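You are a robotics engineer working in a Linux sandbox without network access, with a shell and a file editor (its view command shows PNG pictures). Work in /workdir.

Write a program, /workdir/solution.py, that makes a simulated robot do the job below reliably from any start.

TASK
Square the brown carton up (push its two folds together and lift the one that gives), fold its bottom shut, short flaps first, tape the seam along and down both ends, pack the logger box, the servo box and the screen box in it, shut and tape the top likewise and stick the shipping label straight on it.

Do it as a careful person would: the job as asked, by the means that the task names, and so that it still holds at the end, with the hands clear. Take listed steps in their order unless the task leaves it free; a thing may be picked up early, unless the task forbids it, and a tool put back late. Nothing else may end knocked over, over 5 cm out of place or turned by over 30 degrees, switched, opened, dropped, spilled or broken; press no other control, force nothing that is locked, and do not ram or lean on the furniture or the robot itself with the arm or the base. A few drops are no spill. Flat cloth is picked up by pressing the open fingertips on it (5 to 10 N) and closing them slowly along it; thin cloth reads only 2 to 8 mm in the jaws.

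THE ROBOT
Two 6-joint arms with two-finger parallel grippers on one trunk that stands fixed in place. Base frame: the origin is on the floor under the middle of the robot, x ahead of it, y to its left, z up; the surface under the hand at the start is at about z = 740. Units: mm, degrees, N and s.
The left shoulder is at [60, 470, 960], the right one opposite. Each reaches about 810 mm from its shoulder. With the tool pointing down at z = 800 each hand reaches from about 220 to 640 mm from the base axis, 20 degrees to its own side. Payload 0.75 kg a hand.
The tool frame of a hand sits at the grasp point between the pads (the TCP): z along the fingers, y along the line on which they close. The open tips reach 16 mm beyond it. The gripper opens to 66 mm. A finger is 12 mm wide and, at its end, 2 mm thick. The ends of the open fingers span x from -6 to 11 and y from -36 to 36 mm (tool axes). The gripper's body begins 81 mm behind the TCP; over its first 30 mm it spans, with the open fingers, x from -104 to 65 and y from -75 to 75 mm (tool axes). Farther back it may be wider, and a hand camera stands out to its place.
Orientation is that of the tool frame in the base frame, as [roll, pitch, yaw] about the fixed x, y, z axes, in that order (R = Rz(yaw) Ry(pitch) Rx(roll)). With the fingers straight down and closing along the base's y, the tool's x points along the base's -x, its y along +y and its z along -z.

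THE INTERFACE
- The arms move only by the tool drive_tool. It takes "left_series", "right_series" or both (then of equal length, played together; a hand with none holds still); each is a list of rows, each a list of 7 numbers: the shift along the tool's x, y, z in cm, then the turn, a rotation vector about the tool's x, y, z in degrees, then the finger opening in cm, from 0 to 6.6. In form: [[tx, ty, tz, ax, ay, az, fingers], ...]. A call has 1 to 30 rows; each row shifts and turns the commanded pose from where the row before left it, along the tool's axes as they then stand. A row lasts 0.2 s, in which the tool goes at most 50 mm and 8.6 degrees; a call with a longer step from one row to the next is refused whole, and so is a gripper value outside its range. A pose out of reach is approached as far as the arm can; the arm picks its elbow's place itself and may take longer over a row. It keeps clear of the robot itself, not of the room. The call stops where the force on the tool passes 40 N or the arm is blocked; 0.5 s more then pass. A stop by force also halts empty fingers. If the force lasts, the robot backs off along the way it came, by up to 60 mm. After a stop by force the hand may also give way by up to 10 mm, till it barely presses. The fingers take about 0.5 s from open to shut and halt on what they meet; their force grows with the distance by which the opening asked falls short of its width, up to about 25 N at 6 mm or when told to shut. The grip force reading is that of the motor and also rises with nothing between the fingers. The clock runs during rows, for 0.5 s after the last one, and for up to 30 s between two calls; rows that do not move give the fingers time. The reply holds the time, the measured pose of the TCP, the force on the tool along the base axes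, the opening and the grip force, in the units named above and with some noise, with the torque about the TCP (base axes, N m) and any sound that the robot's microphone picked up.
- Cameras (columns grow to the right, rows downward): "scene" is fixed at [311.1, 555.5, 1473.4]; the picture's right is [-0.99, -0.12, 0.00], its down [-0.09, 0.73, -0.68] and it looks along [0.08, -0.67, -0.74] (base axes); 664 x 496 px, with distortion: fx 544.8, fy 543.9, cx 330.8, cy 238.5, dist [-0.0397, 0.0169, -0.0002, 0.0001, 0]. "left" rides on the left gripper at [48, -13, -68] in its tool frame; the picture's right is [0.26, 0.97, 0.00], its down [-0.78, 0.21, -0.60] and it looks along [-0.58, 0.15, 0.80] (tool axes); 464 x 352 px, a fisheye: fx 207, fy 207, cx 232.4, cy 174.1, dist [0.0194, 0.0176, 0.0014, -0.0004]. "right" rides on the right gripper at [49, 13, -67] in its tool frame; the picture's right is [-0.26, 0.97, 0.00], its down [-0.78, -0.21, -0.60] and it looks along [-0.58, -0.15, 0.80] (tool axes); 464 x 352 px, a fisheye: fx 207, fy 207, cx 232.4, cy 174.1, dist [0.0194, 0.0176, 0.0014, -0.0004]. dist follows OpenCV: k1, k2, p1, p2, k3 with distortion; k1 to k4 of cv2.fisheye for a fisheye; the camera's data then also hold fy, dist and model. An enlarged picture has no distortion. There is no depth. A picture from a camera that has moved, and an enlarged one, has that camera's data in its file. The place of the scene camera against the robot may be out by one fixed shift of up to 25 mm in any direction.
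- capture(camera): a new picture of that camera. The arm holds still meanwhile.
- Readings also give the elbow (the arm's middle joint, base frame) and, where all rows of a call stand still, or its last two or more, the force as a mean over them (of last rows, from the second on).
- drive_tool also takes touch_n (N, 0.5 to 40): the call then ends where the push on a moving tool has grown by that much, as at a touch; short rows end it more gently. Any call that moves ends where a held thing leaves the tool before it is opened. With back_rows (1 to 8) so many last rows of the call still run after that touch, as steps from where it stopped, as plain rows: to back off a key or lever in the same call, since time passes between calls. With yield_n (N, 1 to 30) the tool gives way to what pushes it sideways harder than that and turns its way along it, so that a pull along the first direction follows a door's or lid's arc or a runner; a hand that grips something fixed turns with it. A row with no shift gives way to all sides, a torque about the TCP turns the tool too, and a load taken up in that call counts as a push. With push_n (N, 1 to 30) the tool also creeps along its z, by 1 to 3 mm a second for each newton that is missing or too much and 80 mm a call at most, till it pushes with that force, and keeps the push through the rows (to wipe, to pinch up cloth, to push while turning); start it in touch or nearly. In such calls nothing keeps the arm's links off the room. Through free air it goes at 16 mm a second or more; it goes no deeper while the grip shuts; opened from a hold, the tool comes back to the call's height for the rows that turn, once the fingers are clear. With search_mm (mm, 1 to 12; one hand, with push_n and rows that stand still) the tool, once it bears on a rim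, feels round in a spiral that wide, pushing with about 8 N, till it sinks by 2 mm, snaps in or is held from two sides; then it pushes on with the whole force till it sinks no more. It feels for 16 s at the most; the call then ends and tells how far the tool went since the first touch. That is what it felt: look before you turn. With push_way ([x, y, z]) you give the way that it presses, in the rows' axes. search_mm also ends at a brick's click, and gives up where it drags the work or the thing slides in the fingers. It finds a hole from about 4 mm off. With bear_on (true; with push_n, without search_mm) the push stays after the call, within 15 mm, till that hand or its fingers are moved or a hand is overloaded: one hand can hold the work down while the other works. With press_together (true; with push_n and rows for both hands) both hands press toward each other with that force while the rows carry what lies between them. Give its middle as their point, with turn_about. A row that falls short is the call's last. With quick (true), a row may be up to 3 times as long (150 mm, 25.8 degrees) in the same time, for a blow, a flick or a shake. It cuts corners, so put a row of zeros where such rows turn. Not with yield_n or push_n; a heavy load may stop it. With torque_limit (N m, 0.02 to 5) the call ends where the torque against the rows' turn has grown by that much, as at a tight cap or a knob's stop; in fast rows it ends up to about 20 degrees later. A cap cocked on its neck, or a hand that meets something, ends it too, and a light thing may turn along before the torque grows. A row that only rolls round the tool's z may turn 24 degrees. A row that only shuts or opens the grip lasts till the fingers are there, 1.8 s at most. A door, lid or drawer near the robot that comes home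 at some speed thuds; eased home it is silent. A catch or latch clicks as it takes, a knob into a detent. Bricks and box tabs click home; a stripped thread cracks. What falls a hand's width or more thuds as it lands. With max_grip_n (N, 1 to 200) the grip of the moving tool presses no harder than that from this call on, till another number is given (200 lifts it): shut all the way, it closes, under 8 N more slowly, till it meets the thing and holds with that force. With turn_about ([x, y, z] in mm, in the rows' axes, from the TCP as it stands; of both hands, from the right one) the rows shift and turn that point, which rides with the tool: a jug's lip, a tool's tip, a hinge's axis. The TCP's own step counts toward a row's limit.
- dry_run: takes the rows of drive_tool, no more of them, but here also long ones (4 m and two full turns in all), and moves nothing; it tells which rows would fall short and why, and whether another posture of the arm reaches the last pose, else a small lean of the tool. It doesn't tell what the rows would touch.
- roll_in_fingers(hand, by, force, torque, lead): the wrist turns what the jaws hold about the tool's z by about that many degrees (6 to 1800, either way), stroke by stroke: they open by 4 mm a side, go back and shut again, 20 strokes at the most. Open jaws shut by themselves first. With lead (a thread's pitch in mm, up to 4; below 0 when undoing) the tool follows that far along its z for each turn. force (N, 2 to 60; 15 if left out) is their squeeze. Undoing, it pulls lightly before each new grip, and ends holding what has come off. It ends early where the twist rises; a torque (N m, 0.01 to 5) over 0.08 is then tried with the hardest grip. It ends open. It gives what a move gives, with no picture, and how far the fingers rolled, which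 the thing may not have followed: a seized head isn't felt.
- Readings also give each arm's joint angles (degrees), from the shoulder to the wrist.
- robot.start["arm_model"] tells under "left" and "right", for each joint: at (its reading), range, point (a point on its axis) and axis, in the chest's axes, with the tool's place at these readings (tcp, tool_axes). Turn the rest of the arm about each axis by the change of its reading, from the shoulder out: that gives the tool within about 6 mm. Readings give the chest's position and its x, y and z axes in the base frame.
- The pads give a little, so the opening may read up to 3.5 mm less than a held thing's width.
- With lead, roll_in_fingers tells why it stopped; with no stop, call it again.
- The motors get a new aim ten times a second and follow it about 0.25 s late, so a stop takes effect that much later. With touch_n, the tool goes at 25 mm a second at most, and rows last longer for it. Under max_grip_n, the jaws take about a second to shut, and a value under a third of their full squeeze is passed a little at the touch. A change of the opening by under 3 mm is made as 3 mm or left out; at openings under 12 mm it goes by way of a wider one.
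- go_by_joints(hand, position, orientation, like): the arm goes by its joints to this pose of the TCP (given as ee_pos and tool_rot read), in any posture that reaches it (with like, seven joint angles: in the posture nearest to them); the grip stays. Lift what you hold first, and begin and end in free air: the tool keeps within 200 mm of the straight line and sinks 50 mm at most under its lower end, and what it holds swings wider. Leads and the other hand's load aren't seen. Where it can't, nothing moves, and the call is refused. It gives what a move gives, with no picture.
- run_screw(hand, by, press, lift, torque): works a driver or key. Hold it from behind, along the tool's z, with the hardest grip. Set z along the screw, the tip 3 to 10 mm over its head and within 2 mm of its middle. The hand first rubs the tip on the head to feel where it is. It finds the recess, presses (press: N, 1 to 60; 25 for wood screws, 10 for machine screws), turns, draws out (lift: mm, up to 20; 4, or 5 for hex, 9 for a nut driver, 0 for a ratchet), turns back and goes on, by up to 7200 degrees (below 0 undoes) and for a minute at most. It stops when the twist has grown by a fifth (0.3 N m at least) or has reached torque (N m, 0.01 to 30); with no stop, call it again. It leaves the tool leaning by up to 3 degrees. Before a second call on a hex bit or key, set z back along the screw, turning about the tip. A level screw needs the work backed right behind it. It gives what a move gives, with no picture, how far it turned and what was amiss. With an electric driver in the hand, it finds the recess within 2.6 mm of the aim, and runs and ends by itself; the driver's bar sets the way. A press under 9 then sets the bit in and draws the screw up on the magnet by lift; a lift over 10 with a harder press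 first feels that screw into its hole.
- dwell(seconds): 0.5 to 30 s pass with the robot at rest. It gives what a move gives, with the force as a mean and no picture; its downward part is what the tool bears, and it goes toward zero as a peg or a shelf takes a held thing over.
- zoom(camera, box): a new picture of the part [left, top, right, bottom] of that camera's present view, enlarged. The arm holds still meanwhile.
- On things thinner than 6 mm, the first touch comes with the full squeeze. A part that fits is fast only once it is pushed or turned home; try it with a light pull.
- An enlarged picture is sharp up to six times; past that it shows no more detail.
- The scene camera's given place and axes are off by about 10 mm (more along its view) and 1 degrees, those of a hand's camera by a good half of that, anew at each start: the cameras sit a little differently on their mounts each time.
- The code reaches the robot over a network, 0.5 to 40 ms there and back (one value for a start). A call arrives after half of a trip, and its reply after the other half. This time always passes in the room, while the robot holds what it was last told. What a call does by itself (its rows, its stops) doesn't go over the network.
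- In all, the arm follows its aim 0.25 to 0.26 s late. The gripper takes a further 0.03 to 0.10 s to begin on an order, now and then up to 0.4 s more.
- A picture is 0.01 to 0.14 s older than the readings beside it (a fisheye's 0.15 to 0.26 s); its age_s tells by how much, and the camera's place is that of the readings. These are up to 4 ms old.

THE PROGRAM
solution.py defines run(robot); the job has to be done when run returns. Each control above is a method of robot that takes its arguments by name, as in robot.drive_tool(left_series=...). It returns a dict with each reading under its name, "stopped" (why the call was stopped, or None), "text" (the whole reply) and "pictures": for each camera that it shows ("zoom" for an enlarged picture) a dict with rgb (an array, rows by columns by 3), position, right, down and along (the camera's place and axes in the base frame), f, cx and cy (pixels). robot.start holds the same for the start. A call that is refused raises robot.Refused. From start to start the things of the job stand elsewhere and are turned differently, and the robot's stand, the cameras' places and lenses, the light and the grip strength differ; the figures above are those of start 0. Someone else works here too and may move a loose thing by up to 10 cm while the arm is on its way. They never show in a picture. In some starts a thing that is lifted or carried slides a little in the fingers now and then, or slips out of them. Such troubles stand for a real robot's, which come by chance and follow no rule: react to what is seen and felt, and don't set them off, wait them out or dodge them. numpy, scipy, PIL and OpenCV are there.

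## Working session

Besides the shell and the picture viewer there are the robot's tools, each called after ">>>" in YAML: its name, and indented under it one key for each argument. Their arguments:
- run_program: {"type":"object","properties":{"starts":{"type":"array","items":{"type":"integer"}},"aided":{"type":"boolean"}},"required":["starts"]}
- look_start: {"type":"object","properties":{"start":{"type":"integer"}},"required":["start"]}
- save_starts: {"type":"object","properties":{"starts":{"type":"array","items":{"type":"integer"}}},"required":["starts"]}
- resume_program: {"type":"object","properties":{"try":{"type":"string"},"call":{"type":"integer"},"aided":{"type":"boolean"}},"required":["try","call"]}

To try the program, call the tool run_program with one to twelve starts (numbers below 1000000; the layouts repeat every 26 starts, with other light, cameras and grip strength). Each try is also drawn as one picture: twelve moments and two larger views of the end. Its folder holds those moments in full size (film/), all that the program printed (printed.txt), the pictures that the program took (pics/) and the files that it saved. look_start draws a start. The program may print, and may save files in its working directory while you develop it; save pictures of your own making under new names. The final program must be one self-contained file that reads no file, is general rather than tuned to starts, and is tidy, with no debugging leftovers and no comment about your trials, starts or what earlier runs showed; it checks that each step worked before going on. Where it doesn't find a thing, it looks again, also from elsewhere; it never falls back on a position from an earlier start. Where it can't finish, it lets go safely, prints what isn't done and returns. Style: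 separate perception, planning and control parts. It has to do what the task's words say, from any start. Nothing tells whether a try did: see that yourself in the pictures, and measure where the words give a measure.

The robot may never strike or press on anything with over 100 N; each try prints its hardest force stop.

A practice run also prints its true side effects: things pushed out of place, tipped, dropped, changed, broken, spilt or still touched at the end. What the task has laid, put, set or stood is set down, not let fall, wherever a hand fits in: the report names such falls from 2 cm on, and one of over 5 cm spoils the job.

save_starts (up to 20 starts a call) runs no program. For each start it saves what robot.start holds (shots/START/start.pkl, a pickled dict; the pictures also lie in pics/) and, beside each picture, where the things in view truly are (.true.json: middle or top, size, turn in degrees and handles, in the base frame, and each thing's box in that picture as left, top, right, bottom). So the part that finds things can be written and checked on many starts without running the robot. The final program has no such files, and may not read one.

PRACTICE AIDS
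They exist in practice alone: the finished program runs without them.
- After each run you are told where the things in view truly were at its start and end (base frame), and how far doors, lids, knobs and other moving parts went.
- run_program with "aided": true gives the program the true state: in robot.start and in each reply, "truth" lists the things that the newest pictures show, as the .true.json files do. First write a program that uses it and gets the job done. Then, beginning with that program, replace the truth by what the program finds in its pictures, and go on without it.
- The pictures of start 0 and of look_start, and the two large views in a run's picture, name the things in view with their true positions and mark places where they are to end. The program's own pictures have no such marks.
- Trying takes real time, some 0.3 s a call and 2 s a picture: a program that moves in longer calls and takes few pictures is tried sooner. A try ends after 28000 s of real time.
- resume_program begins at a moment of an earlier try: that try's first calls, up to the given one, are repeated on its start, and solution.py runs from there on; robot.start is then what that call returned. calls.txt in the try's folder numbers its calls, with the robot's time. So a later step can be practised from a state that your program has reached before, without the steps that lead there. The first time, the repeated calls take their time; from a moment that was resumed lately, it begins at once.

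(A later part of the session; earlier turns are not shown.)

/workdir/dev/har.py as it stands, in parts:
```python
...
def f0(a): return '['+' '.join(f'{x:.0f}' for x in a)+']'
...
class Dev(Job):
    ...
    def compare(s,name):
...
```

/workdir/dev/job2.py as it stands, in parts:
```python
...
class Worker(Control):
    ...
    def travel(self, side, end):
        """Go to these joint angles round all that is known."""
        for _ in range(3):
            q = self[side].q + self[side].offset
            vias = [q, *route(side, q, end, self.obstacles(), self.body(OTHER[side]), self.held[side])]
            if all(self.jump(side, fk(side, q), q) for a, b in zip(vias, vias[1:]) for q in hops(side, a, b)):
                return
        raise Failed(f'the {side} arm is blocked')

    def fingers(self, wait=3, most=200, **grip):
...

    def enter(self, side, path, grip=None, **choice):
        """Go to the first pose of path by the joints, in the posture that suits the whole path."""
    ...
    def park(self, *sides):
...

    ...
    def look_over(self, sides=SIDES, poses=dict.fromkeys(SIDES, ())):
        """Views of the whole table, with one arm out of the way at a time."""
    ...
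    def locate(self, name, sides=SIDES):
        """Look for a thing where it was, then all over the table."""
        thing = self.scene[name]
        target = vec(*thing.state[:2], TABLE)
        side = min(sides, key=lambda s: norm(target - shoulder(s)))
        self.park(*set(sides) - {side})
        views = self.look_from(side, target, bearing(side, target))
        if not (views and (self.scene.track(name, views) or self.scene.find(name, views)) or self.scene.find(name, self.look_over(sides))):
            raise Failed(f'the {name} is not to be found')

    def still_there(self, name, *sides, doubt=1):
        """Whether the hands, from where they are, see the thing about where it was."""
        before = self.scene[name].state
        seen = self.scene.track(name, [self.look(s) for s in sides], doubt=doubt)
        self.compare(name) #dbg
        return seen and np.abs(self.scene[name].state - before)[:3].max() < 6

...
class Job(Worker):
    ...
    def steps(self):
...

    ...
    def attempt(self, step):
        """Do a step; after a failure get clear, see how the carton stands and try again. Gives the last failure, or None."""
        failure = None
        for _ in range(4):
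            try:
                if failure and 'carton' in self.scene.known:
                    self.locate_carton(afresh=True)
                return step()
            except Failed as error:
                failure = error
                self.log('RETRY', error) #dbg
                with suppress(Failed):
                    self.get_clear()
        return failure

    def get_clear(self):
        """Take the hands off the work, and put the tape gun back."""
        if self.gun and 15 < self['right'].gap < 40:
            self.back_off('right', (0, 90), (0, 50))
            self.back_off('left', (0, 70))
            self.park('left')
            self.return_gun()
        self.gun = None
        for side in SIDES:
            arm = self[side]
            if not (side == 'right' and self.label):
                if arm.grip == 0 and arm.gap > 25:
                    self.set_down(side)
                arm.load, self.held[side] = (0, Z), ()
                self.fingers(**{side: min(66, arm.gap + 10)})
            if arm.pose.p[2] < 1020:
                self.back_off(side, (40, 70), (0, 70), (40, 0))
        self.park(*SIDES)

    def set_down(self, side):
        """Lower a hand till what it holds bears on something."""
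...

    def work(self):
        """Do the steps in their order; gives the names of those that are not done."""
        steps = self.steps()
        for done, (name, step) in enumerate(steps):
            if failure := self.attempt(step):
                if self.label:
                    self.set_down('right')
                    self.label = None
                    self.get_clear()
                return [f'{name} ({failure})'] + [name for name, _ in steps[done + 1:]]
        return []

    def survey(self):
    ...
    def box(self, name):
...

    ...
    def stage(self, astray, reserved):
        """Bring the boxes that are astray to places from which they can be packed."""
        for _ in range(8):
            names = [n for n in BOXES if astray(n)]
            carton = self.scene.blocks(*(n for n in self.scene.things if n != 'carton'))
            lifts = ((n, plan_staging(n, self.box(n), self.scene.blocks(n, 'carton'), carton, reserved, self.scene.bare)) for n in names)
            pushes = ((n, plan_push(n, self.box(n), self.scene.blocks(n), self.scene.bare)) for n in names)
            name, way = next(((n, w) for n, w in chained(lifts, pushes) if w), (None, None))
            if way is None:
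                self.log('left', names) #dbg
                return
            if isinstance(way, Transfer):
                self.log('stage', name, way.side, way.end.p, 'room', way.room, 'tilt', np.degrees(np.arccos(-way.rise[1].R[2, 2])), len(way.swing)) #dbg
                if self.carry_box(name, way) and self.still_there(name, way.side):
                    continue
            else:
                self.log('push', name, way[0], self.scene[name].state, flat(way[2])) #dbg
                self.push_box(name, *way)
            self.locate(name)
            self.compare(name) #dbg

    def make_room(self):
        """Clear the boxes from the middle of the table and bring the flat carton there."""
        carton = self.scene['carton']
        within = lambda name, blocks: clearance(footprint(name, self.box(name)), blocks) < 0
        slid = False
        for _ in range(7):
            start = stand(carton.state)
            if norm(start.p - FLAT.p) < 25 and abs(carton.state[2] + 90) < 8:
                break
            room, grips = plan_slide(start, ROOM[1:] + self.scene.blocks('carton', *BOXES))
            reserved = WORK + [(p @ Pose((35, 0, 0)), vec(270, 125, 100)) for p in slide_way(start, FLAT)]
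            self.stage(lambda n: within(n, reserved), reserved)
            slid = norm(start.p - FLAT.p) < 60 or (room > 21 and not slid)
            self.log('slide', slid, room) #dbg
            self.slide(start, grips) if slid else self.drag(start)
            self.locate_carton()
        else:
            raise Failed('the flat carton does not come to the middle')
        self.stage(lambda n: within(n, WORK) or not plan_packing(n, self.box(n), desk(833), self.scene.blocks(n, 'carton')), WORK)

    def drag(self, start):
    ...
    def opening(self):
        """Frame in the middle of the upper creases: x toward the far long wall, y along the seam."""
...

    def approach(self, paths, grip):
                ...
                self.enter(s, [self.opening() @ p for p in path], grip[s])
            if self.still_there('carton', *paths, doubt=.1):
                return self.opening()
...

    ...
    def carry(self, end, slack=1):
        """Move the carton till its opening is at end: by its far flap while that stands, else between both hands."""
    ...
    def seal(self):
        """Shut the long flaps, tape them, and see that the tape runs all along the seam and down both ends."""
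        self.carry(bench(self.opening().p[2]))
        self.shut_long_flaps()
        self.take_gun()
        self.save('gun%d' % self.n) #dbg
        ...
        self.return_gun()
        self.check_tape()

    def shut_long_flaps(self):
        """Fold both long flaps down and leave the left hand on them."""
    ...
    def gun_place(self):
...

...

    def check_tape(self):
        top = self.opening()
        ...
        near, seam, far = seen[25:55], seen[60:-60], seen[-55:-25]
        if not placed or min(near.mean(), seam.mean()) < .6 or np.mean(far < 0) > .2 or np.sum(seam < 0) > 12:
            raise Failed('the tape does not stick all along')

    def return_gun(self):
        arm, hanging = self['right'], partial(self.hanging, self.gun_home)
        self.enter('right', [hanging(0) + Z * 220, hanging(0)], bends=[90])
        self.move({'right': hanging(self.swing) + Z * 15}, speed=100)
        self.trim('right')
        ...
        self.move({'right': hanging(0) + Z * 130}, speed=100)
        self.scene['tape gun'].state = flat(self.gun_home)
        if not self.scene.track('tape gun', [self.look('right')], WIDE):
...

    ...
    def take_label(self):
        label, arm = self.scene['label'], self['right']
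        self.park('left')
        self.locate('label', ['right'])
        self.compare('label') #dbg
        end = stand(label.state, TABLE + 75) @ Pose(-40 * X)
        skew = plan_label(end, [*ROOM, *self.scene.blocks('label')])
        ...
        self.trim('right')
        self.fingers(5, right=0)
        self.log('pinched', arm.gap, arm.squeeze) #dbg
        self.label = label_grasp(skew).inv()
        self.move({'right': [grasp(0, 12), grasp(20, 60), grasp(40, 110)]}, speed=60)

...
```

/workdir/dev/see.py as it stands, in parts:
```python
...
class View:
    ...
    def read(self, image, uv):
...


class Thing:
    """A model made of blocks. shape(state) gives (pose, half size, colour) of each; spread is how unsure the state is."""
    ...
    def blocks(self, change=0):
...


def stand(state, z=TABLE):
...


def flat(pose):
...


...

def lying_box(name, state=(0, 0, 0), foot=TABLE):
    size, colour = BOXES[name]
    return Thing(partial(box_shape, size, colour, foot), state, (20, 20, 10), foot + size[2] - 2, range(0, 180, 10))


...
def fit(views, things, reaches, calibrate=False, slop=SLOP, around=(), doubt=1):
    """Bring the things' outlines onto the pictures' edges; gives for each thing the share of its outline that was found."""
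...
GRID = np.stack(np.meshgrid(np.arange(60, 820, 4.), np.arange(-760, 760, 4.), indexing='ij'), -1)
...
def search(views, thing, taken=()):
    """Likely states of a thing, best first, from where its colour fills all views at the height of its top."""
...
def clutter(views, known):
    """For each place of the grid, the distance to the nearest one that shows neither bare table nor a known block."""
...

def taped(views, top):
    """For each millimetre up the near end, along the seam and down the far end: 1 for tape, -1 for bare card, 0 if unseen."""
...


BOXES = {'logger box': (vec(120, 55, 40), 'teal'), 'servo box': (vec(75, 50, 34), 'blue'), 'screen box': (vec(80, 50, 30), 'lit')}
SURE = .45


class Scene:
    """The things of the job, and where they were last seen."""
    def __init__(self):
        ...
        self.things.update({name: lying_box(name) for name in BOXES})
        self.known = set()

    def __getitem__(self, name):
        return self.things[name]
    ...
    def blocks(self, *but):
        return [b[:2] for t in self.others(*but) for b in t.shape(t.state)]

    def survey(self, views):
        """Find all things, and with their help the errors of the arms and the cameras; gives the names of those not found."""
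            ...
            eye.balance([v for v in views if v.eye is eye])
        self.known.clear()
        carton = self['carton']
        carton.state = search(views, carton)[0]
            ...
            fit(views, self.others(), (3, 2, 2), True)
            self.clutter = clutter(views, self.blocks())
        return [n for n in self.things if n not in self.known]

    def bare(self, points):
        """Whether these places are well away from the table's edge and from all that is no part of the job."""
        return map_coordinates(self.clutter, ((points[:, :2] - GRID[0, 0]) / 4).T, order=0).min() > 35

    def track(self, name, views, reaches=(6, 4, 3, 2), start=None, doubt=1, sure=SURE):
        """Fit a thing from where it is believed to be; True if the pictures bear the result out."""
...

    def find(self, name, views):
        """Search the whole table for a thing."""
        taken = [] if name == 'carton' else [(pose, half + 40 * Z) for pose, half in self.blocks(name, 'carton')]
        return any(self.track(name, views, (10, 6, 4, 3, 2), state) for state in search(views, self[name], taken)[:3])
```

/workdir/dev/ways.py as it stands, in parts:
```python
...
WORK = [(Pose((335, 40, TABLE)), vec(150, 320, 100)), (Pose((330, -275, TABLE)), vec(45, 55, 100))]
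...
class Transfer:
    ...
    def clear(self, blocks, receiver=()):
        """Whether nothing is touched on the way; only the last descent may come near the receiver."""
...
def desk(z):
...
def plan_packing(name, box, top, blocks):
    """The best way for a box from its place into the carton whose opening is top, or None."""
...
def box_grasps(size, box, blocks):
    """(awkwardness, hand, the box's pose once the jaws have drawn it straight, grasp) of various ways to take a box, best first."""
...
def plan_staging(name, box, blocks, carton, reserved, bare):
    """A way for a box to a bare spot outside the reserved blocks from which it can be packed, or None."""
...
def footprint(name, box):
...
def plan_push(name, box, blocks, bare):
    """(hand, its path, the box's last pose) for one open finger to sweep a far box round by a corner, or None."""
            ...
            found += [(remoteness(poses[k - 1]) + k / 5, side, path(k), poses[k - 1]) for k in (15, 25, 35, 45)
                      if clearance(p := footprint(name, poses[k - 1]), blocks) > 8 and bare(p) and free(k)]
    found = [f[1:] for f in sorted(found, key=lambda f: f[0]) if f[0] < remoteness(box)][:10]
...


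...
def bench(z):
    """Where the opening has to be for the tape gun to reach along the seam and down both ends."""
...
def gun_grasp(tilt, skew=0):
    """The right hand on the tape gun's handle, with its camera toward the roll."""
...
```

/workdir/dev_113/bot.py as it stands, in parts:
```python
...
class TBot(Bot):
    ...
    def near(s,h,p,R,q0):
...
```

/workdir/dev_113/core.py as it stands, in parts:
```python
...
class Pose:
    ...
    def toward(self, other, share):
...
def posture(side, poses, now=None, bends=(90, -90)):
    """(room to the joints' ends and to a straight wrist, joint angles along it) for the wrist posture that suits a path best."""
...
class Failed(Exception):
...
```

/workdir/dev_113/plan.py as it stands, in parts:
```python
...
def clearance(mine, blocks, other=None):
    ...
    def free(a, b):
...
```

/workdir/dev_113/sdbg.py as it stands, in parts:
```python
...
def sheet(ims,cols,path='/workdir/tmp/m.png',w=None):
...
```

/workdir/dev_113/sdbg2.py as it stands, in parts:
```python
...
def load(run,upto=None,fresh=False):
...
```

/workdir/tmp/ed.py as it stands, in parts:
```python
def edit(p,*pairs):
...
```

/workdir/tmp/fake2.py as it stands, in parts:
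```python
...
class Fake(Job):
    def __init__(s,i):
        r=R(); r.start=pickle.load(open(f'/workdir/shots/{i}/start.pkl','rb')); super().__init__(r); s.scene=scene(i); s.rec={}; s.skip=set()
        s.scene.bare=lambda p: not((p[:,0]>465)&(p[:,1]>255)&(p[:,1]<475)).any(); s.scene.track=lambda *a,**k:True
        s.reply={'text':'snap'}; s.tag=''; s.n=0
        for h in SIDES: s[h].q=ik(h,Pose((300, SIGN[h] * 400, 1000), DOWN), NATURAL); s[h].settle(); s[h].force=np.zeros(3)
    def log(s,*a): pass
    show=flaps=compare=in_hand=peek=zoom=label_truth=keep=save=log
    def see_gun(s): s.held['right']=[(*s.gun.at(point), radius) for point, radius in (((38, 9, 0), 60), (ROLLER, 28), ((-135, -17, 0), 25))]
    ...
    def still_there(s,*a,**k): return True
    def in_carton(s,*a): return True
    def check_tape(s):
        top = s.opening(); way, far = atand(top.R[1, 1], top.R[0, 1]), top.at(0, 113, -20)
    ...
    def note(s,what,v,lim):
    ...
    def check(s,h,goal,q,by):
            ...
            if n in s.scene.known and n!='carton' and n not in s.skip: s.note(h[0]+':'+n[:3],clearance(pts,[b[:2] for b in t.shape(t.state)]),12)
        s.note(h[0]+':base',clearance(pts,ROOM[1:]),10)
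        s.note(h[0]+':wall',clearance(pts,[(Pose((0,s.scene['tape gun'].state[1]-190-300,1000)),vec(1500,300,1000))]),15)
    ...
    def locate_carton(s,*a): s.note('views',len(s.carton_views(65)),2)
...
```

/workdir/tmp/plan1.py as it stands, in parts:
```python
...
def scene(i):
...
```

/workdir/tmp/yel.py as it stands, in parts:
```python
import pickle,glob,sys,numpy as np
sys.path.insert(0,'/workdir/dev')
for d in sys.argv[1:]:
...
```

```bash
cd /workdir && cat dev/sdbg2.py; cat > tmp/cl.py <<'E'
import sys; sys.path.insert(0,'/workdir/dev')
from har import *
from sdbg2 import sheet
ims=[]
for f in sorted(glob.glob('/workdir/runs/11[34]*/state_1.pkl'))[:16]:
    S=pickle.load(open(f,'rb'))['scene']
    im=np.uint8(np.clip(S.clutter*4,0,200)+55*(S.clutter>0))[::-1,::-1]; im=cv2.cvtColor(im,cv2.COLOR_GRAY2RGB).copy(); cv2.putText(im,f.split('/')[-2],(2,12),0,.4,(255,0,0)); ims.append(im)
sheet(ims,4,w=380)
E
python tmp/cl.py
```

```text
from har import *
from sdbg import draw, sheet, classes
def load(run,upto=None,fresh=False):
    d=glob.glob(f'/workdir/runs/{run}')[0]; eyes=pickle.load(open(d+'/eyes.pkl','rb')) if os.path.exists(d+'/eyes.pkl') else pickle.load(open(sorted(glob.glob(d+'/state_*.pkl'))[0],'rb'))['eyes']; out=[]
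    if fresh:
        for e in eyes.values(): e.shift=np.zeros(6); e.arm.errors=np.zeros(11); e.gain=np.ones(3)
    with open(d+'/views.pkl','rb') as f:
        while True:
            try: r=pickle.load(f)
            except EOFError: break
            if upto and r['n']>upto: break
            e=eyes[r['side']]; e.arm.q,e.arm.gap=r['q'],r['gap']; v=View(e,cv2.imdecode(r['raw'],1),r['other']); v.n,v.truth,v.things=r['n'],r['truth'],{n:Thing(*t) for n,t in r['things'].items()}; out.append(v)
    return eyes,out
```

View /workdir/tmp/m.png

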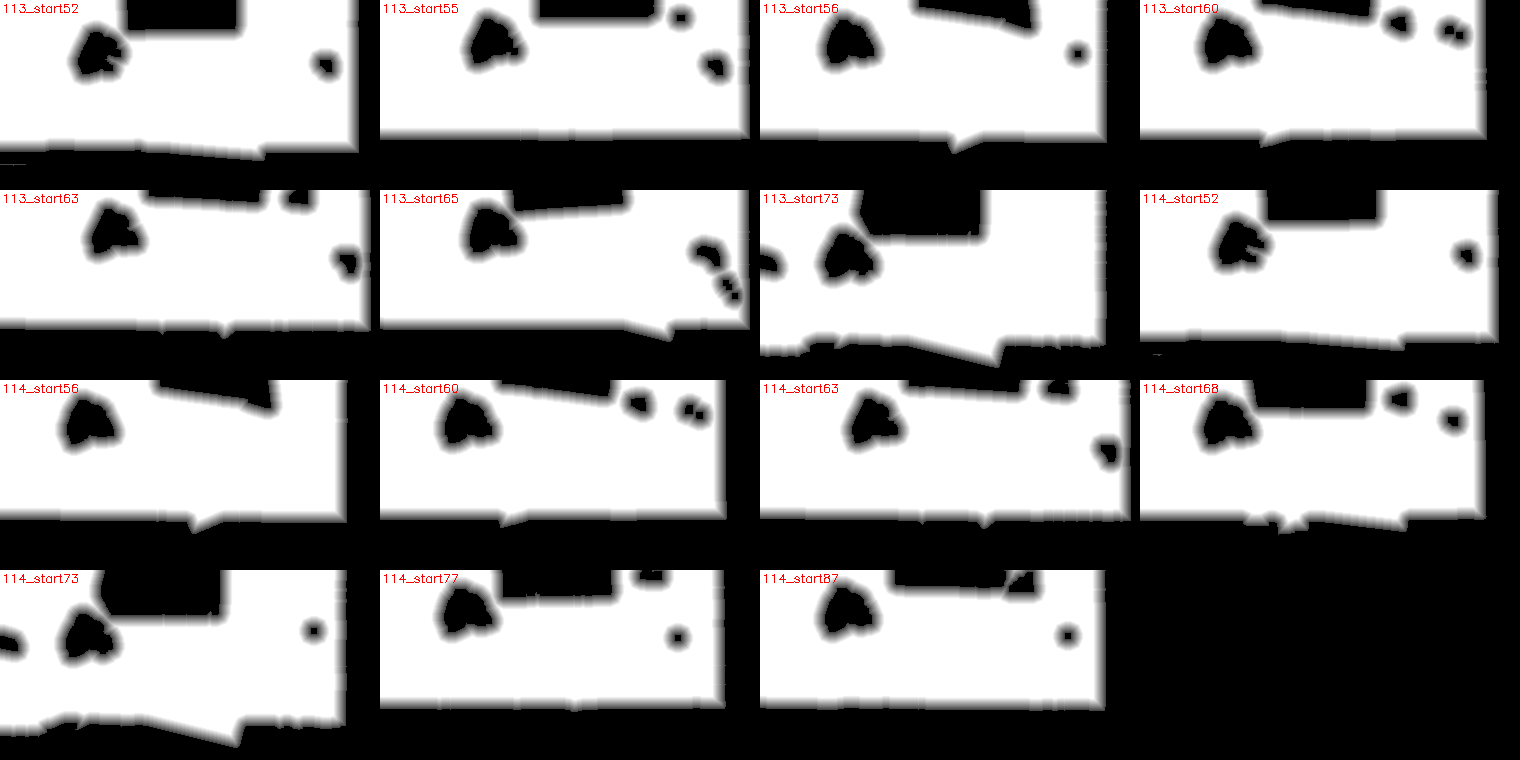

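```bash
cd /workdir && grep -n 'enter right\|gun grasp\|see tape gun' runs/114_start60/log.txt | grep -A2 'gun grasp' | head -12; python - <<'E'
import sys; sys.path.insert(0,'dev')
from har import *
for st in ((578.3,-474.4,4.9),(572,-476,2),(572,-479,0)):
  for tilt in (43,34,24):
    g=stand(st,769)@gun_grasp(tilt)
    print(st,tilt,*[f"z{z}: {posture('right',[g+Z*z],bends=[90])[0]:.0f} {f0(ik('right',g+Z*z,NATURAL,None))}" for z in (0,110,200,220)])
E
grep -h 'see tape gun' runs/114_start60/log.txt | head -5
```

```text
130:[372 536s] gun grasp 43 4
131:[372 536s] enter right 17 [-7.9 13.8 122.4 81.4 11.7 92.0]
132:[377 542s]   see tape gun [571.7 -478.2 1.2] share 0.89 err [-0.3 -2.2 0.2] z769 t0
--
282:[762 1073s] gun grasp 43 0
283:[762 1073s] enter right 12 [-6.1 14.6 120.9 75.2 7.7 96.8]
284:[767 1079s]   see tape gun [578.3 -474.4 4.9] share 0.89 err [0.3 -2.4 0.9] z769 t0
--
359:[908 1243s] gun grasp 43 0
360:[908 1243s] enter right 12 [-6.1 14.6 120.9 75.0 7.8 97.0]
362:[917 1262s]   see tape gun [578.3 -474.4 4.9] share 0.00 err [335.3 -406.4 -149.1] z830 t156
--
(578.3, -474.4, 4.9) 43 z0: 19 [-6 33 121 155 18 16] z110: 12 [-6 15 121 75 8 97] z200: 23 [-6 4 115 22 20 151] z220: 19 [-6 2 113 19 24 155]
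(578.3, -474.4, 4.9) 34 z0: 10 [-5 32 116 103 6 69] z110: 21 [-5 16 114 19 17 153] z200: 11 [-5 7 107 11 33 163] z220: 10 [-5 5 105 10 37 164]
(578.3, -474.4, 4.9) 24 z0: 17 [-5 32 109 15 15 157] z110: 8 [-5 18 106 7 32 165] z200: 6 [-5 11 98 5 48 168] z220: 5 [-5 10 96 5 51 168]
(572, -476, 2) 43 z0: 9 [-5 32 123 165 18 9] z110: 9 [-5 13 123 79 5 96] z200: 13 [-5 3 116 15 19 161] z220: 10 [-5 1 114 13 22 163]
(572, -476, 2) 34 z0: 8 [-5 31 118 126 5 48] z110: 12 [-5 14 116 13 16 162] z200: 5 [-5 5 109 7 32 169] z220: 4 [-5 4 107 6 36 170]
(572, -476, 2) 24 z0: 9 [-4 31 111 10 14 165] z110: 3 [-4 17 108 5 31 170] z200: 1 [-4 9 100 3 47 172] z220: 1 [-4 8 98 3 50 172]
(572, -479, 0) 43 z0: 3 [-4 32 123 170 18 6] z110: 7 [-4 13 123 76 3 101] z200: 6 [-4 2 117 10 18 167] z220: 4 [-4 1 115 8 22 169]
(572, -479, 0) 34 z0: 7 [-4 31 118 141 4 35] z110: 6 [-4 14 116 9 16 168] z200: 1 [-4 5 109 4 32 173] z220: 0 [-4 4 107 4 36 173]
(572, -479, 0) 24 z0: 4 [-4 31 111 7 14 170] z110: -0 [-4 17 108 3 31 174] z200: -2 [-4 9 100 2 47 175] z220: -2 [-4 8 98 2 50 175]
[66 76s]   see tape gun [571.3 -476.7 0.9] share 0.79 err [-0.7 -0.7 -0.1] z769 t0
[377 542s]   see tape gun [571.7 -478.2 1.2] share 0.89 err [-0.3 -2.2 0.2] z769 t0
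[484 674s]   see tape gun [577.9 -474.5 4.9] share 0.90 err [-0.1 -2.5 0.9] z769 t0
[767 1079s]   see tape gun [578.3 -474.4 4.9] share 0.89 err [0.3 -2.4 0.9] z769 t0
[917 1262s]   see tape gun [578.3 -474.4 4.9] share 0.00 err [335.3 -406.4 -149.1] z830 t156
```

```bash
cd /workdir && cp -r dev dev_114 && cat tmp/ed.py && cat > tmp/e1.py <<'E'
import sys; sys.path.insert(0,'/workdir/tmp')
from ed import edit
edit('/workdir/dev/see.py',
('''def lying_box(name, state=(0, 0, 0), foot=TABLE):
    size, colour = BOXES[name]
    return''','''def lying_box(name, state=(0, 0, 0), foot=TABLE, order=(0, 1, 2)):
    """order tells which of its edges are now its length, width and height."""
    size, colour = BOXES[name][0][list(order)], BOXES[name][1]
    return'''),
('''def taped(views, top):''','''def heaps(clutter):
    """Blocks over the larger things within reach that are no part of the job."""
    taken = cv2.morphologyEx((clutter == 0).astype(np.uint8), cv2.MORPH_OPEN, np.ones((9, 9)))
    return [(Pose((*GRID[i + row + rows // 2, 95 + column + columns // 2], TABLE)), vec(2 * rows, 2 * columns, 70))
            for i in range(54, 166, 14) for column, row, columns, rows, _ in cv2.connectedComponentsWithStats(taken[i:i + 14, 95:-35])[2][1:]]


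def taped(views, top):'''),
('''        self.known = set()

    def __getitem__''','''        self.known, self.heaps = set(), []

    def __getitem__'''),
('''        return [b[:2] for t in self.others(*but) for b in t.shape(t.state)]
''','''        return self.heaps + [b[:2] for t in self.others(*but) for b in t.shape(t.state)]
'''),
('''        self.known.clear()
        carton = self['carton']''','''        self.known, self.heaps = set(), []
        carton = self['carton']'''),
('''            self.clutter = clutter(views, self.blocks())
''','''            self.clutter = clutter(views, self.blocks())
            self.heaps = heaps(self.clutter)
'''),
(('''    def find(self, name, views):''','''search(views, self[name], taken)[:3])'''),
'''    def find(self, name, views):
        """Search the whole table for a thing; a box that is not plainly seen may lie on another one, on its side or on its end."""
        others = [] if name == 'carton' else self.blocks(name, 'carton')
        models = [(self[name], others)] if name not in BOXES else [(lying_box(name), others)]
        if name in BOXES:
            models += [(lying_box(name, foot=self[n].level + 2), []) for n in BOXES if n in self.known - {name}]
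            models += [(lying_box(name, order=order), others) for order in ((0, 2, 1), (1, 2, 0))]
        found = []
        for model, taken in models:
            for state in search(views, model, [(pose, half + 40 * Z) for pose, half in taken])[:3]:
                if all(thing.share < PLAIN for thing in found):
                    found.append(Thing(model.shape, state, model.spread, model.level, model.turns))
                    found[-1].share = fit(views, found[-1:], (10, 6, 4, 3, 2), around=self.others(name))[0]
        best = max(found, key=lambda thing: thing.share)
        if best.share > SURE:
            self[name] = best
            self.known.add(name)
        return best.share > SURE'''),
("SURE = .45\n","SURE, PLAIN = .45, .65\n"))
E
python tmp/e1.py; tail -25 dev/see.py
```

```text
def edit(p,*pairs):
    s=open(p).read()
    for a,b in pairs:
        if isinstance(a,tuple):
            i=s.index(a[0]); j=s.index(a[1],i) if a[1] else len(s); s=s[:i]+b+s[j:]
        else:
            assert s.count(a)==1,(s.count(a),a); s=s.replace(a,b)
    open(p,'w').write(s)
        thing.share = fit(views, [thing], reaches, around=self.others(name), doubt=doubt)[0]
        if thing.share < sure:
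            thing.state = before
            return False
        self.known.add(name)
        return True

    def find(self, name, views):
        """Search the whole table for a thing; a box that is not plainly seen may lie on another one, on its side or on its end."""
        others = [] if name == 'carton' else self.blocks(name, 'carton')
        models = [(self[name], others)] if name not in BOXES else [(lying_box(name), others)]
        if name in BOXES:
            models += [(lying_box(name, foot=self[n].level + 2), []) for n in BOXES if n in self.known - {name}]
            models += [(lying_box(name, order=order), others) for order in ((0, 2, 1), (1, 2, 0))]
        found = []
        for model, taken in models:
            for state in search(views, model, [(pose, half + 40 * Z) for pose, half in taken])[:3]:
                if all(thing.share < PLAIN for thing in found):
                    found.append(Thing(model.shape, state, model.spread, model.level, model.turns))
                    found[-1].share = fit(views, found[-1:], (10, 6, 4, 3, 2), around=self.others(name))[0]
        best = max(found, key=lambda thing: thing.share)
        if best.share > SURE:
            self[name] = best
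            self.known.add(name)
        return best.share > SUREsearch(views, self[name], taken)[:3])
```

```bash
cd /workdir && cat > tmp/e1.py <<'E'
import sys; sys.path.insert(0,'/workdir/tmp')
from ed import edit
edit('/workdir/dev/see.py',
(('''    def find(self, name, views):''',None),
'''    def find(self, name, views):
        """Search the whole table for a thing; a box that is not plainly seen may lie on another one, on its side or on its end."""
        others = [] if name == 'carton' else [(pose, half + 40 * Z) for pose, half in self.blocks(name, 'carton')[len(self.heaps):]]
        models = [(lying_box(name) if name in BOXES else self[name], others, 0)]
        if name in BOXES:
            models += [(lying_box(name, foot=self[n].level + 2), [], .1) for n in BOXES if n in self.known - {name}]
            models += [(lying_box(name, order=order), others, .1) for order in ((0, 2, 1), (1, 2, 0))]
        best, merit = None, SURE
        for model, state, doubt in ((m, state, doubt) for m, taken, doubt in models for state in search(views, m, taken)[:3]):
            thing = Thing(model.shape, state, model.spread, model.level, model.turns)
            thing.share = fit(views, [thing], (10, 6, 4, 3, 2), around=self.others(name))[0]
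            if thing.share - doubt > merit:
                best, merit = thing, thing.share - doubt
            if merit > PLAIN:
                break
        if best:
            self[name] = best
            self.known.add(name)
        return best is not None
'''))
edit('/workdir/dev/job2.py',
('''        if not (views and (self.scene.track(name, views) or self.scene.find(name, views)) or self.scene.find(name, self.look_over(sides))):
            raise Failed(f'the {name} is not to be found')

    def still_there(self, name, *sides, doubt=1):''','''        seen = views and (self.scene.track(name, views, sure=PLAIN) or self.scene.find(name, views))
        if not (seen and self.scene[name].share > PLAIN or self.scene.find(name, views + self.look_over(sides)) or seen):
            raise Failed(f'the {name} is not to be found')

    def review(self):
        """Look over the table and follow up what has been moved; True if all stands as believed."""
        views = self.look_over()
        moved = [name for name in sorted(self.scene.known - {'carton'}) if not self.scene.track(name, views, doubt=.1)]
        self.log('review', moved, *(f'{t.share:.2f}' for t in self.scene.others('carton'))) #dbg
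        for name in moved:
            self.locate(name)
        return not moved

    def still_there(self, name, *sides, **options):'''),
("for s in sides], doubt=doubt)","for s in sides], **options)"),
('''        for _ in range(4):
            try:
                if failure and 'carton' in self.scene.known:
                    self.locate_carton(afresh=True)
                return step()
            except Failed as error:
                failure = error
                self.log('RETRY', error) #dbg
                with suppress(Failed):
                    self.get_clear()
        return failure
''','''        for _ in range(4):
            try:
                if failure:
                    self.get_clear()
                    if 'carton' in self.scene.known:
                        self.locate_carton(afresh=True)
                return step()
            except Failed as error:
                failure = error
                self.log('RETRY', error) #dbg
        return failure
'''),
('''        self.gun = None
        for side in SIDES:
            arm = self[side]
            if not (side == 'right' and self.label):
                if arm.grip == 0 and arm.gap > 25:
                    self.set_down(side)
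''','''        self.gun = None
        for side in SIDES:
            arm = self[side]
            if not (side == 'right' and self.label):
                if arm.grip == 0 and arm.gap > 15:
                    self.set_down(side)
'''),
('''                if self.label:
                    self.set_down('right')
                    self.label = None
                    self.get_clear()
                return [f'{name} ({failure})'] + [name for name, _ in steps[done + 1:]]
        return []
''','''                self.give_up()
                return [f'{name} ({failure})'] + [name for name, _ in steps[done + 1:]]
        return []

    def give_up(self):
        """Get clear; what cannot be put back is set down where it is."""
        with suppress(Failed):
            self.get_clear()
        if self.label:
            self.set_down('right')
        self.gun = self.label = None
        with suppress(Failed):
            self.get_clear()
'''),
('''            names = [n for n in BOXES if astray(n)]
''','''            names = [n for n in BOXES if n in self.scene.known and (astray(n) or self.box(n).p[2] > TABLE + 40)]
'''),
('''        self.stage(lambda n: within(n, WORK) or not plan_packing(n, self.box(n), desk(833), self.scene.blocks(n, 'carton')), WORK)
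''','''        for _ in range(3):
            self.stage(lambda n: within(n, WORK) or not plan_packing(n, self.box(n), desk(833), self.scene.blocks(n, 'carton')), WORK)
            if self.review():
                break
'''),
('''        for _ in range(3):
            for s, path in paths.items():''','''        for sure in (SURE, .38, .3):
            for s, path in paths.items():'''),
("*paths, doubt=.1):","*paths, doubt=.1, sure=sure):"),
('''        self.carry(bench(self.opening().p[2]))
        self.shut_long_flaps()
''','''        if self.scene['carton'].state[6] > 75 and self.tape_holds():
            return
        self.carry(bench(self.opening().p[2]))
        self.shut_long_flaps()
'''),
('''        self.check_tape()
''','''        if not self.tape_holds():
            raise Failed('the tape does not stick all along')
'''),
("    def check_tape(self):","    def tape_holds(self):"),
('''        if not placed or min(near.mean(), seam.mean()) < .6 or np.mean(far < 0) > .2 or np.sum(seam < 0) > 12:
            raise Failed('the tape does not stick all along')
''','''        return placed and min(near.mean(), seam.mean()) > .6 and np.mean(far < 0) < .2 and np.sum(seam < 0) < 13
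'''),
('''        arm, hanging = self['right'], partial(self.hanging, self.gun_home)
        self.enter('right', [hanging(0) + Z * 220, hanging(0)], bends=[90])
''','''        arm, descent = self['right'], lambda place: [place @ self.gun_grasp + Z * z for z in (200, 0)]
        home = max((self.gun_place().toward(self.gun_home, share) for share in (1, .5, 0)),
                   key=lambda place: min(10, posture('right', descent(place), bends=[90])[0]))
        hanging = partial(self.hanging, home)
        self.enter('right', descent(home), bends=[90])
'''),
("state = flat(self.gun_home)","state = flat(home)"),
('''        label, arm = self.scene['label'], self['right']
        self.park('left')
        self.locate('label', ['right'])
        self.compare('label') #dbg
        end = stand(label.state, TABLE + 75)''','''        self.park('left')
        self.locate('label', ['right'])
        self.compare('label') #dbg
        end = stand(self.scene['label'].state, TABLE + 75)'''),
("""        self.fingers(5, right=0)
        self.log('pinched', arm.gap, arm.squeeze) #dbg
""","""        self.fingers(5, right=0)
"""),
)
E
python tmp/e1.py; sed -i 's/def check_tape(s):/def tape_holds(s):/; s/s.note(.tapeviews.,len(views),3)/&; return True/; s/    def in_carton(s,\*a): return True/&\n    def review(s): return True/' tmp/fake2.py
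cat > tmp/q9.py <<'E'
"""stored surveys -> heaps + staging plans"""
import sys; sys.path.insert(0,'/workdir/dev')
from sdbg2 import *
seen=set(); H={}
for f in sorted(glob.glob('/workdir/runs/*/eyes.pkl'),reverse=True):
    run=f.split('/')[-2]; st=int(run.split('start')[1])%26
    if st in seen or 'finding the' not in open(f[:-8]+'log.txt').read(200): continue
    seen.add(st); n=int([l for l in open(f[:-8]+'log.txt') if '] left [' in l][0][1:].split()[0])
    try: eyes,V=load(run,n,True)
    except Exception as e: print(run,'x',e); continue
    S=Scene(); t0=time.time(); miss=S.survey(V); H[st]=(S.heaps,S.clutter)
    print(st,miss,*[f"{t.share:.2f}/{t.level:.0f}" for t in S.things.values()],f'{time.time()-t0:.0f}s',*[f0(np.r_[p.p[:2],h[:2]]) for p,h in S.heaps],flush=True)
pickle.dump(H,open('/workdir/tmp/heaps.pkl','wb'))
E
python tmp/q9.py
```

```text
9 [] 0.95/746 0.78/815 0.87/790 0.71/778 0.85/772 0.78/768 6s [592 404 18 94] [640 404 28 94] [696 408 28 78]
25 [] 0.89/746 0.75/815 0.79/790 0.80/778 0.78/772 0.89/768 6s [592 408 18 90] [640 408 28 90] [696 416 28 80] [716 220 6 46] [720 -24 4 142]
21 [] 0.75/746 0.93/815 0.82/790 0.93/778 0.90/772 0.96/768 6s [488 448 12 40] [496 348 4 22] [528 404 28 92] [584 404 28 84] [624 408 14 50] [652 104 14 222] [696 116 28 238]
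16 [] 0.93/746 0.81/815 0.82/790 0.71/778 0.58/772 0.88/768 8s [588 408 22 92] [640 408 28 92] [696 416 28 74] [716 76 8 216] [720 -288 2 20]
11 [] 0.89/746 0.79/815 0.77/790 0.89/778 0.75/772 0.96/768 6s [592 300 20 88] [640 300 28 88] [696 312 28 64]
8 [] 0.95/746 0.78/815 0.79/790 0.73/778 0.66/772 0.86/768 6s [592 404 20 94] [640 404 28 94] [696 412 28 78] [712 -280 10 20]
4 [] 0.92/746 0.85/815 0.81/790 0.80/778 0.87/772 0.93/768 6s [588 400 22 92] [640 400 28 92] [696 404 28 74] [716 -288 6 32]
0 [] 0.93/746 0.91/815 0.82/790 0.84/778 0.83/772 0.88/768 6s [540 388 16 54] [584 368 28 76] [640 360 28 70] [676 368 10 36] [712 32 12 216]
13 [] 0.92/746 0.81/815 0.75/790 0.80/778 0.73/772 0.81/768 6s [592 308 20 92] [640 308 28 92] [696 316 28 72]
3 [] 0.96/746 0.79/815 0.83/790 0.83/778 0.65/772 0.81/768 6s [592 324 20 68] [640 308 28 82] [696 308 28 70]
7 [] 0.92/746 0.86/815 0.86/790 0.80/778 0.77/772 0.93/768 6s [588 408 22 94] [640 408 28 94] [696 416 28 76]
1 [] 0.92/746 0.88/815 0.81/790 0.75/778 0.79/772 0.92/768 6s [592 404 18 90] [640 404 28 90] [696 408 28 78]
```

```bash
cd /workdir && python - <<'E'
import sys; sys.path.insert(0,'/workdir/tmp')
from ed import edit
edit('/workdir/tmp/fake2.py',("        s.scene.bare=lambda p: not((p[:,0]>465)&(p[:,1]>255)&(p[:,1]<475)).any(); s.scene.track=lambda *a,**k:True\n",
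"        H=pickle.load(open('/workdir/tmp/heaps.pkl','rb')); s.scene.heaps,s.scene.clutter=H.get(i,H[0 if i==14 else 1]); s.scene.track=lambda *a,**k:True\n"),
("        s.note(h[0]+':base'","        s.note(h[0]+':heap',clearance(pts,s.scene.heaps),10)\n        s.note(h[0]+':base'"),
("    def log(s,*a): pass\n    show=flaps=compare=in_hand=peek=zoom=label_truth=keep=save=log","    def nop(s,*a): pass\n    show=flaps=compare=in_hand=peek=zoom=label_truth=keep=save=nop\n    def log(s,*a):\n        if a[0] in('stage','push') or a[0]=='left' and a[1]: s.rec[(len(s.rec),' '.join(map(str,a[:3])).replace(' box','')+(f0(a[3][:2]) if a[0]=='stage' else ''))]=a[-1] if a[0]=='stage' else 0"))
E
(python tmp/fake2.py 0 1 2 3 4 5 6 7 8 9 10 11 12 > tmp/f1.txt 2>&1 &) ; python tmp/fake2.py 13 14 15 16 17 18 19 20 21 22 23 24 25 > tmp/f2.txt 2>&1; sleep 20; cat tmp/f1.txt tmp/f2.txt | cut -c1-420
```

```text
Traceback (most recent call last):
  File "/workdir/tmp/fake2.py", line 63, in <module>
    try: f()
         ~^^
  File "/workdir/tmp/fake2.py", line 55, in f
    old=s.tag; s.skip={skip if skip!=0 else a[0]}; s.tag=f'{s.at}{n}'; r=getattr(Job,n)(s,*a,**k); s.tag=old; return r
                                                                         ~~~~~~~~~~~~~~^^^^^^^^^^
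  File "/workdir/dev/job2.py", line 840, in lay_label
    self.take_label()
    ~~~~~~~~~~~~~~~^^
  File "/workdir/tmp/fake2.py", line 55, in f
    old=s.tag; s.skip={skip if skip!=0 else a[0]}; s.tag=f'{s.at}{n}'; r=getattr(Job,n)(s,*a,**k); s.tag=old; return r
                                                                         ~~~~~~~~~~~~~~^^^^^^^^^^
  File "/workdir/dev/job2.py", line 799, in take_label
    self.locate('label', ['right'])
    ~~~~~~~~~~~^^^^^^^^^^^^^^^^^^^^
  File "/workdir/dev/job2.py", line 94, in locate
    if not (seen and self.scene[name].share > PLAIN or self.scene.find(name, views + self.look_over(sides)) or seen):
                                                       ~~~~~~~~~~~~~~~^^^^^^^^^^^^^^^^^^^^^^^^^^^^^^^^^^^^^
  File "/workdir/dev/see.py", line 490, in find
    for model, state, doubt in ((m, state, doubt) for m, taken, doubt in models for state in search(views, m, taken)[:3]):
                               ^^^^^^^^^^^^^^^^^^^^^^^^^^^^^^^^^^^^^^^^^^^^^^^^^^^^^^^^^^^^^^^^^^^^^^^^^^^^^^^^^^^^^^^^^^
  File "/workdir/dev/see.py", line 490, in <genexpr>
    for model, state, doubt in ((m, state, doubt) for m, taken, doubt in models for state in search(views, m, taken)[:3]):
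                                                                                             ~~~~~~^^^^^^^^^^^^^^^^^
  File "/workdir/dev/see.py", line 344, in search
    uv = v.pixels(points)
         ^^^^^^^^
AttributeError: 'NoneType' object has no attribute 'pixels'
Traceback (most recent call last):
  File "/workdir/tmp/fake2.py", line 63, in <module>
    try: f()
         ~^^
  File "/workdir/dev/job2.py", line 324, in make_room
    self.stage(lambda n: within(n, WORK) or not plan_packing(n, self.box(n), desk(833), self.scene.blocks(n, 'carton')), WORK)
    ~~~~~~~~~~^^^^^^^^^^^^^^^^^^^^^^^^^^^^^^^^^^^^^^^^^^^^^^^^^^^^^^^^^^^^^^^^^^^^^^^^^^^^^^^^^^^^^^^^^^^^^^^^^^^^^^^^^^^^^^^^
  File "/workdir/dev/job2.py", line 302, in stage
    self.locate(name)
    ~~~~~~~~~~~^^^^^^
  File "/workdir/dev/job2.py", line 94, in locate
    if not (seen and self.scene[name].share > PLAIN or self.scene.find(name, views + self.look_over(sides)) or seen):
                                                       ~~~~~~~~~~~~~~~^^^^^^^^^^^^^^^^^^^^^^^^^^^^^^^^^^^^^
  File "/workdir/dev/see.py", line 490, in find
    for model, state, doubt in ((m, state, doubt) for m, taken, doubt in models for state in search(views, m, taken)[:3]):
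                               ^^^^^^^^^^^^^^^^^^^^^^^^^^^^^^^^^^^^^^^^^^^^^^^^^^^^^^^^^^^^^^^^^^^^^^^^^^^^^^^^^^^^^^^^^^
  File "/workdir/dev/see.py", line 490, in <genexpr>
    for model, state, doubt in ((m, state, doubt) for m, taken, doubt in models for state in search(views, m, taken)[:3]):
                                                                                             ~~~~~~^^^^^^^^^^^^^^^^^
  File "/workdir/dev/see.py", line 344, in search
    uv = v.pixels(points)
         ^^^^^^^^
AttributeError: 'NoneType' object has no attribute 'pixels'
```

```bash
cd /workdir && sed -i 's/    def review(s): return True/&\n    def locate(s,*a): pass/' tmp/fake2.py; (python tmp/fake2.py 0 1 2 3 4 5 6 7 8 9 10 11 12 > tmp/f1.txt 2>&1 &) ; python tmp/fake2.py 13 14 15 16 17 18 19 20 21 22 23 24 25 > tmp/f2.txt 2>&1; sleep 25; cat tmp/f1.txt tmp/f2.txt | sed 's/[0-9]*\/stage /S:/g; s/ left/L/g; s/ right/R/g' | cut -c1-400
```

```text
0 S:loggerL[400 460]=4 S:screenR[550 -110]=2 10carry_box/r:lab=9 
1 S:loggerL[370 430]=2 S:screenR[490 -350]=4 
2 S:servoL[400 430]=2 S:screenR[490 -350]=4 
3 S:loggerL[460 430]=4 S:servoL[520 520]=4 11carry_box/r:lab=8 
4 S:loggerL[370 430]=2 S:servoL[550 250]=2 S:screenR[490 -350]=4 1carry_box/r:lab=1 
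5 S:loggerL[460 430]=2 S:servoL[550 250]=2 
6 S:loggerL[460 430]=2 
7 S:loggerL[460 430]=2 S:screenR[520 -320]=4 2/push servoL=0 S:servoL[490 550]=4 11carry_box/r:tap=11 
8 S:loggerL[370 430]=2 S:servoL[490 520]=2 2/push screenL=0 S:screenL[550 250]=4 5take_gun/r:base=5 5tape/r:joint=8 5return_gun/r:base=5 13take_gun/r:base=5 13tape/r:joint=8 13return_gun/r:base=5 14lay_label/r:base=10 
9 S:loggerL[460 430]=4 1/left ['screen']=0 2/left ['screen']=0 3/left ['screen']=0 4/left ['screen']=0 5/left ['screen']=0 6/left ['screen']=0 FAILED packing the screen box: the screen box does not go into the carton
10 S:loggerL[460 430]=4 S:screenR[490 -350]=4 
11 S:loggerL[460 430]=2 S:servoL[340 520]=4 2/push screenR=0 3/push screenR=0 S:screenR[520 -350]=2 
12 S:loggerL[370 430]=2 S:servoL[490 520]=4 S:screenL[550 250]=4 
13 S:loggerL[460 430]=2 S:servoL[520 520]=4 1carry_box/l:log=11 3/push screenR=0 1push_box/r:lab=6 S:screenR[490 -350]=4 
14 S:servoL[400 430]=2 S:loggerL[550 520]=4 11carry_box/r:lab=11 
15 S:loggerL[400 430]=2 S:screenR[550 -170]=2 2/push servoL=0 S:servoL[490 520]=4 1carry_box/l:log=11 
16 S:loggerL[370 430]=4 S:servoL[460 520]=4 S:screenL[550 250]=2 
17 S:loggerL[370 430]=2 S:screenR[550 -170]=2 
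18 S:loggerL[370 430]=4 S:servoL[490 520]=2 S:screenR[370 -380]=4 
19 S:loggerL[460 430]=2 S:screenL[550 250]=4 
20 S:servoL[490 430]=2 S:loggerL[550 550]=4 S:screenL[370 430]=4 1carry_box/l:sing=7 
21 S:loggerL[370 430]=4 S:servoR[610 -380]=4 S:screenL[550 220]=2 1slide/r:lab=9 2push_folds/r:lab=8 10carry_box/r:lab=7 
22 S:loggerL[370 430]=2 S:servoL[370 550]=4 S:screenL[490 520]=4 
23 S:loggerL[370 430]=2 S:screenL[490 520]=4 S:servoR[490 -350]=4 
24 S:loggerL[400 430]=2 S:servoL[490 520]=4 S:screenR[370 -380]=4 
25 S:loggerL[460 430]=2 S:servoL[550 250]=2 S:screenR[550 -290]=4 1carry_box/r:tap=7 
```

```bash
cd /workdir && cat > tmp/p9.py <<'E'
import sys,pickle; sys.path.insert(0,'/workdir/tmp')
from plan1 import *
i=9; S=scene(i); H=pickle.load(open('/workdir/tmp/heaps.pkl','rb')); S.heaps,S.clutter=H[i]
for n in S.things: print(n,S[n].state)
n='screen box'; box=S[n].shape(S[n].state)[-1][0]; S['carton'].state[:3]=(324,80,-90); S['logger box'].state=vec(460,430,0)
print('clutter',map_coordinates(S.clutter, ((footprint(n,box)[:, :2] - GRID[0, 0]) / 4).T, order=0).min())
print(len(box_grasps(BOXES[n][0],box,S.blocks(n))))
for bare in (S.bare,lambda p:True):
    w=plan_push(n,box,S.blocks(n),bare); print(w and (w[0],flat(w[2])))
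    w=plan_staging(n,box,S.blocks(n,'carton'),S.blocks(*(n for n in S.things if n!='carton')),WORK,bare); print(w and (w.side,flat(w.end)))
E
python tmp/p9.py
```

```text
carton [415.  -55.  -90.    2.5]
label [ 630. -280.    0.]
tape gun [ 449. -446.   10.]
logger box [611.  29. -58.]
servo box [583. 161. 193.]
screen box [ 674. -129. -108.]
clutter 38.2
0
None
None
('right', array([ 677.7, -114.5, -142.1]))
None
```

```bash
cd /workdir && python - <<'E'
import sys; sys.path.insert(0,'/workdir/tmp')
from ed import edit
edit('/workdir/dev/see.py',("def bare(self, points):","def bare(self, points, margin=35):"),("order=0).min() > 35","order=0).min() > margin"))
edit('/workdir/dev/ways.py',("and bare(p) and free(k)]","and bare(p, 12) and free(k)]"))
E
python tmp/fake2.py 9 | sed 's/[0-9]*\/stage /S:/g; s/ left/L/g; s/ right/R/g' | cut -c1-400; cp stub.py solution.py
```

```text
9 S:loggerL[460 430]=4 1/push screenR=0 1push_box/r:lab=7 S:screenR[550 -170]=2 1carry_box/r:lab=3 
```

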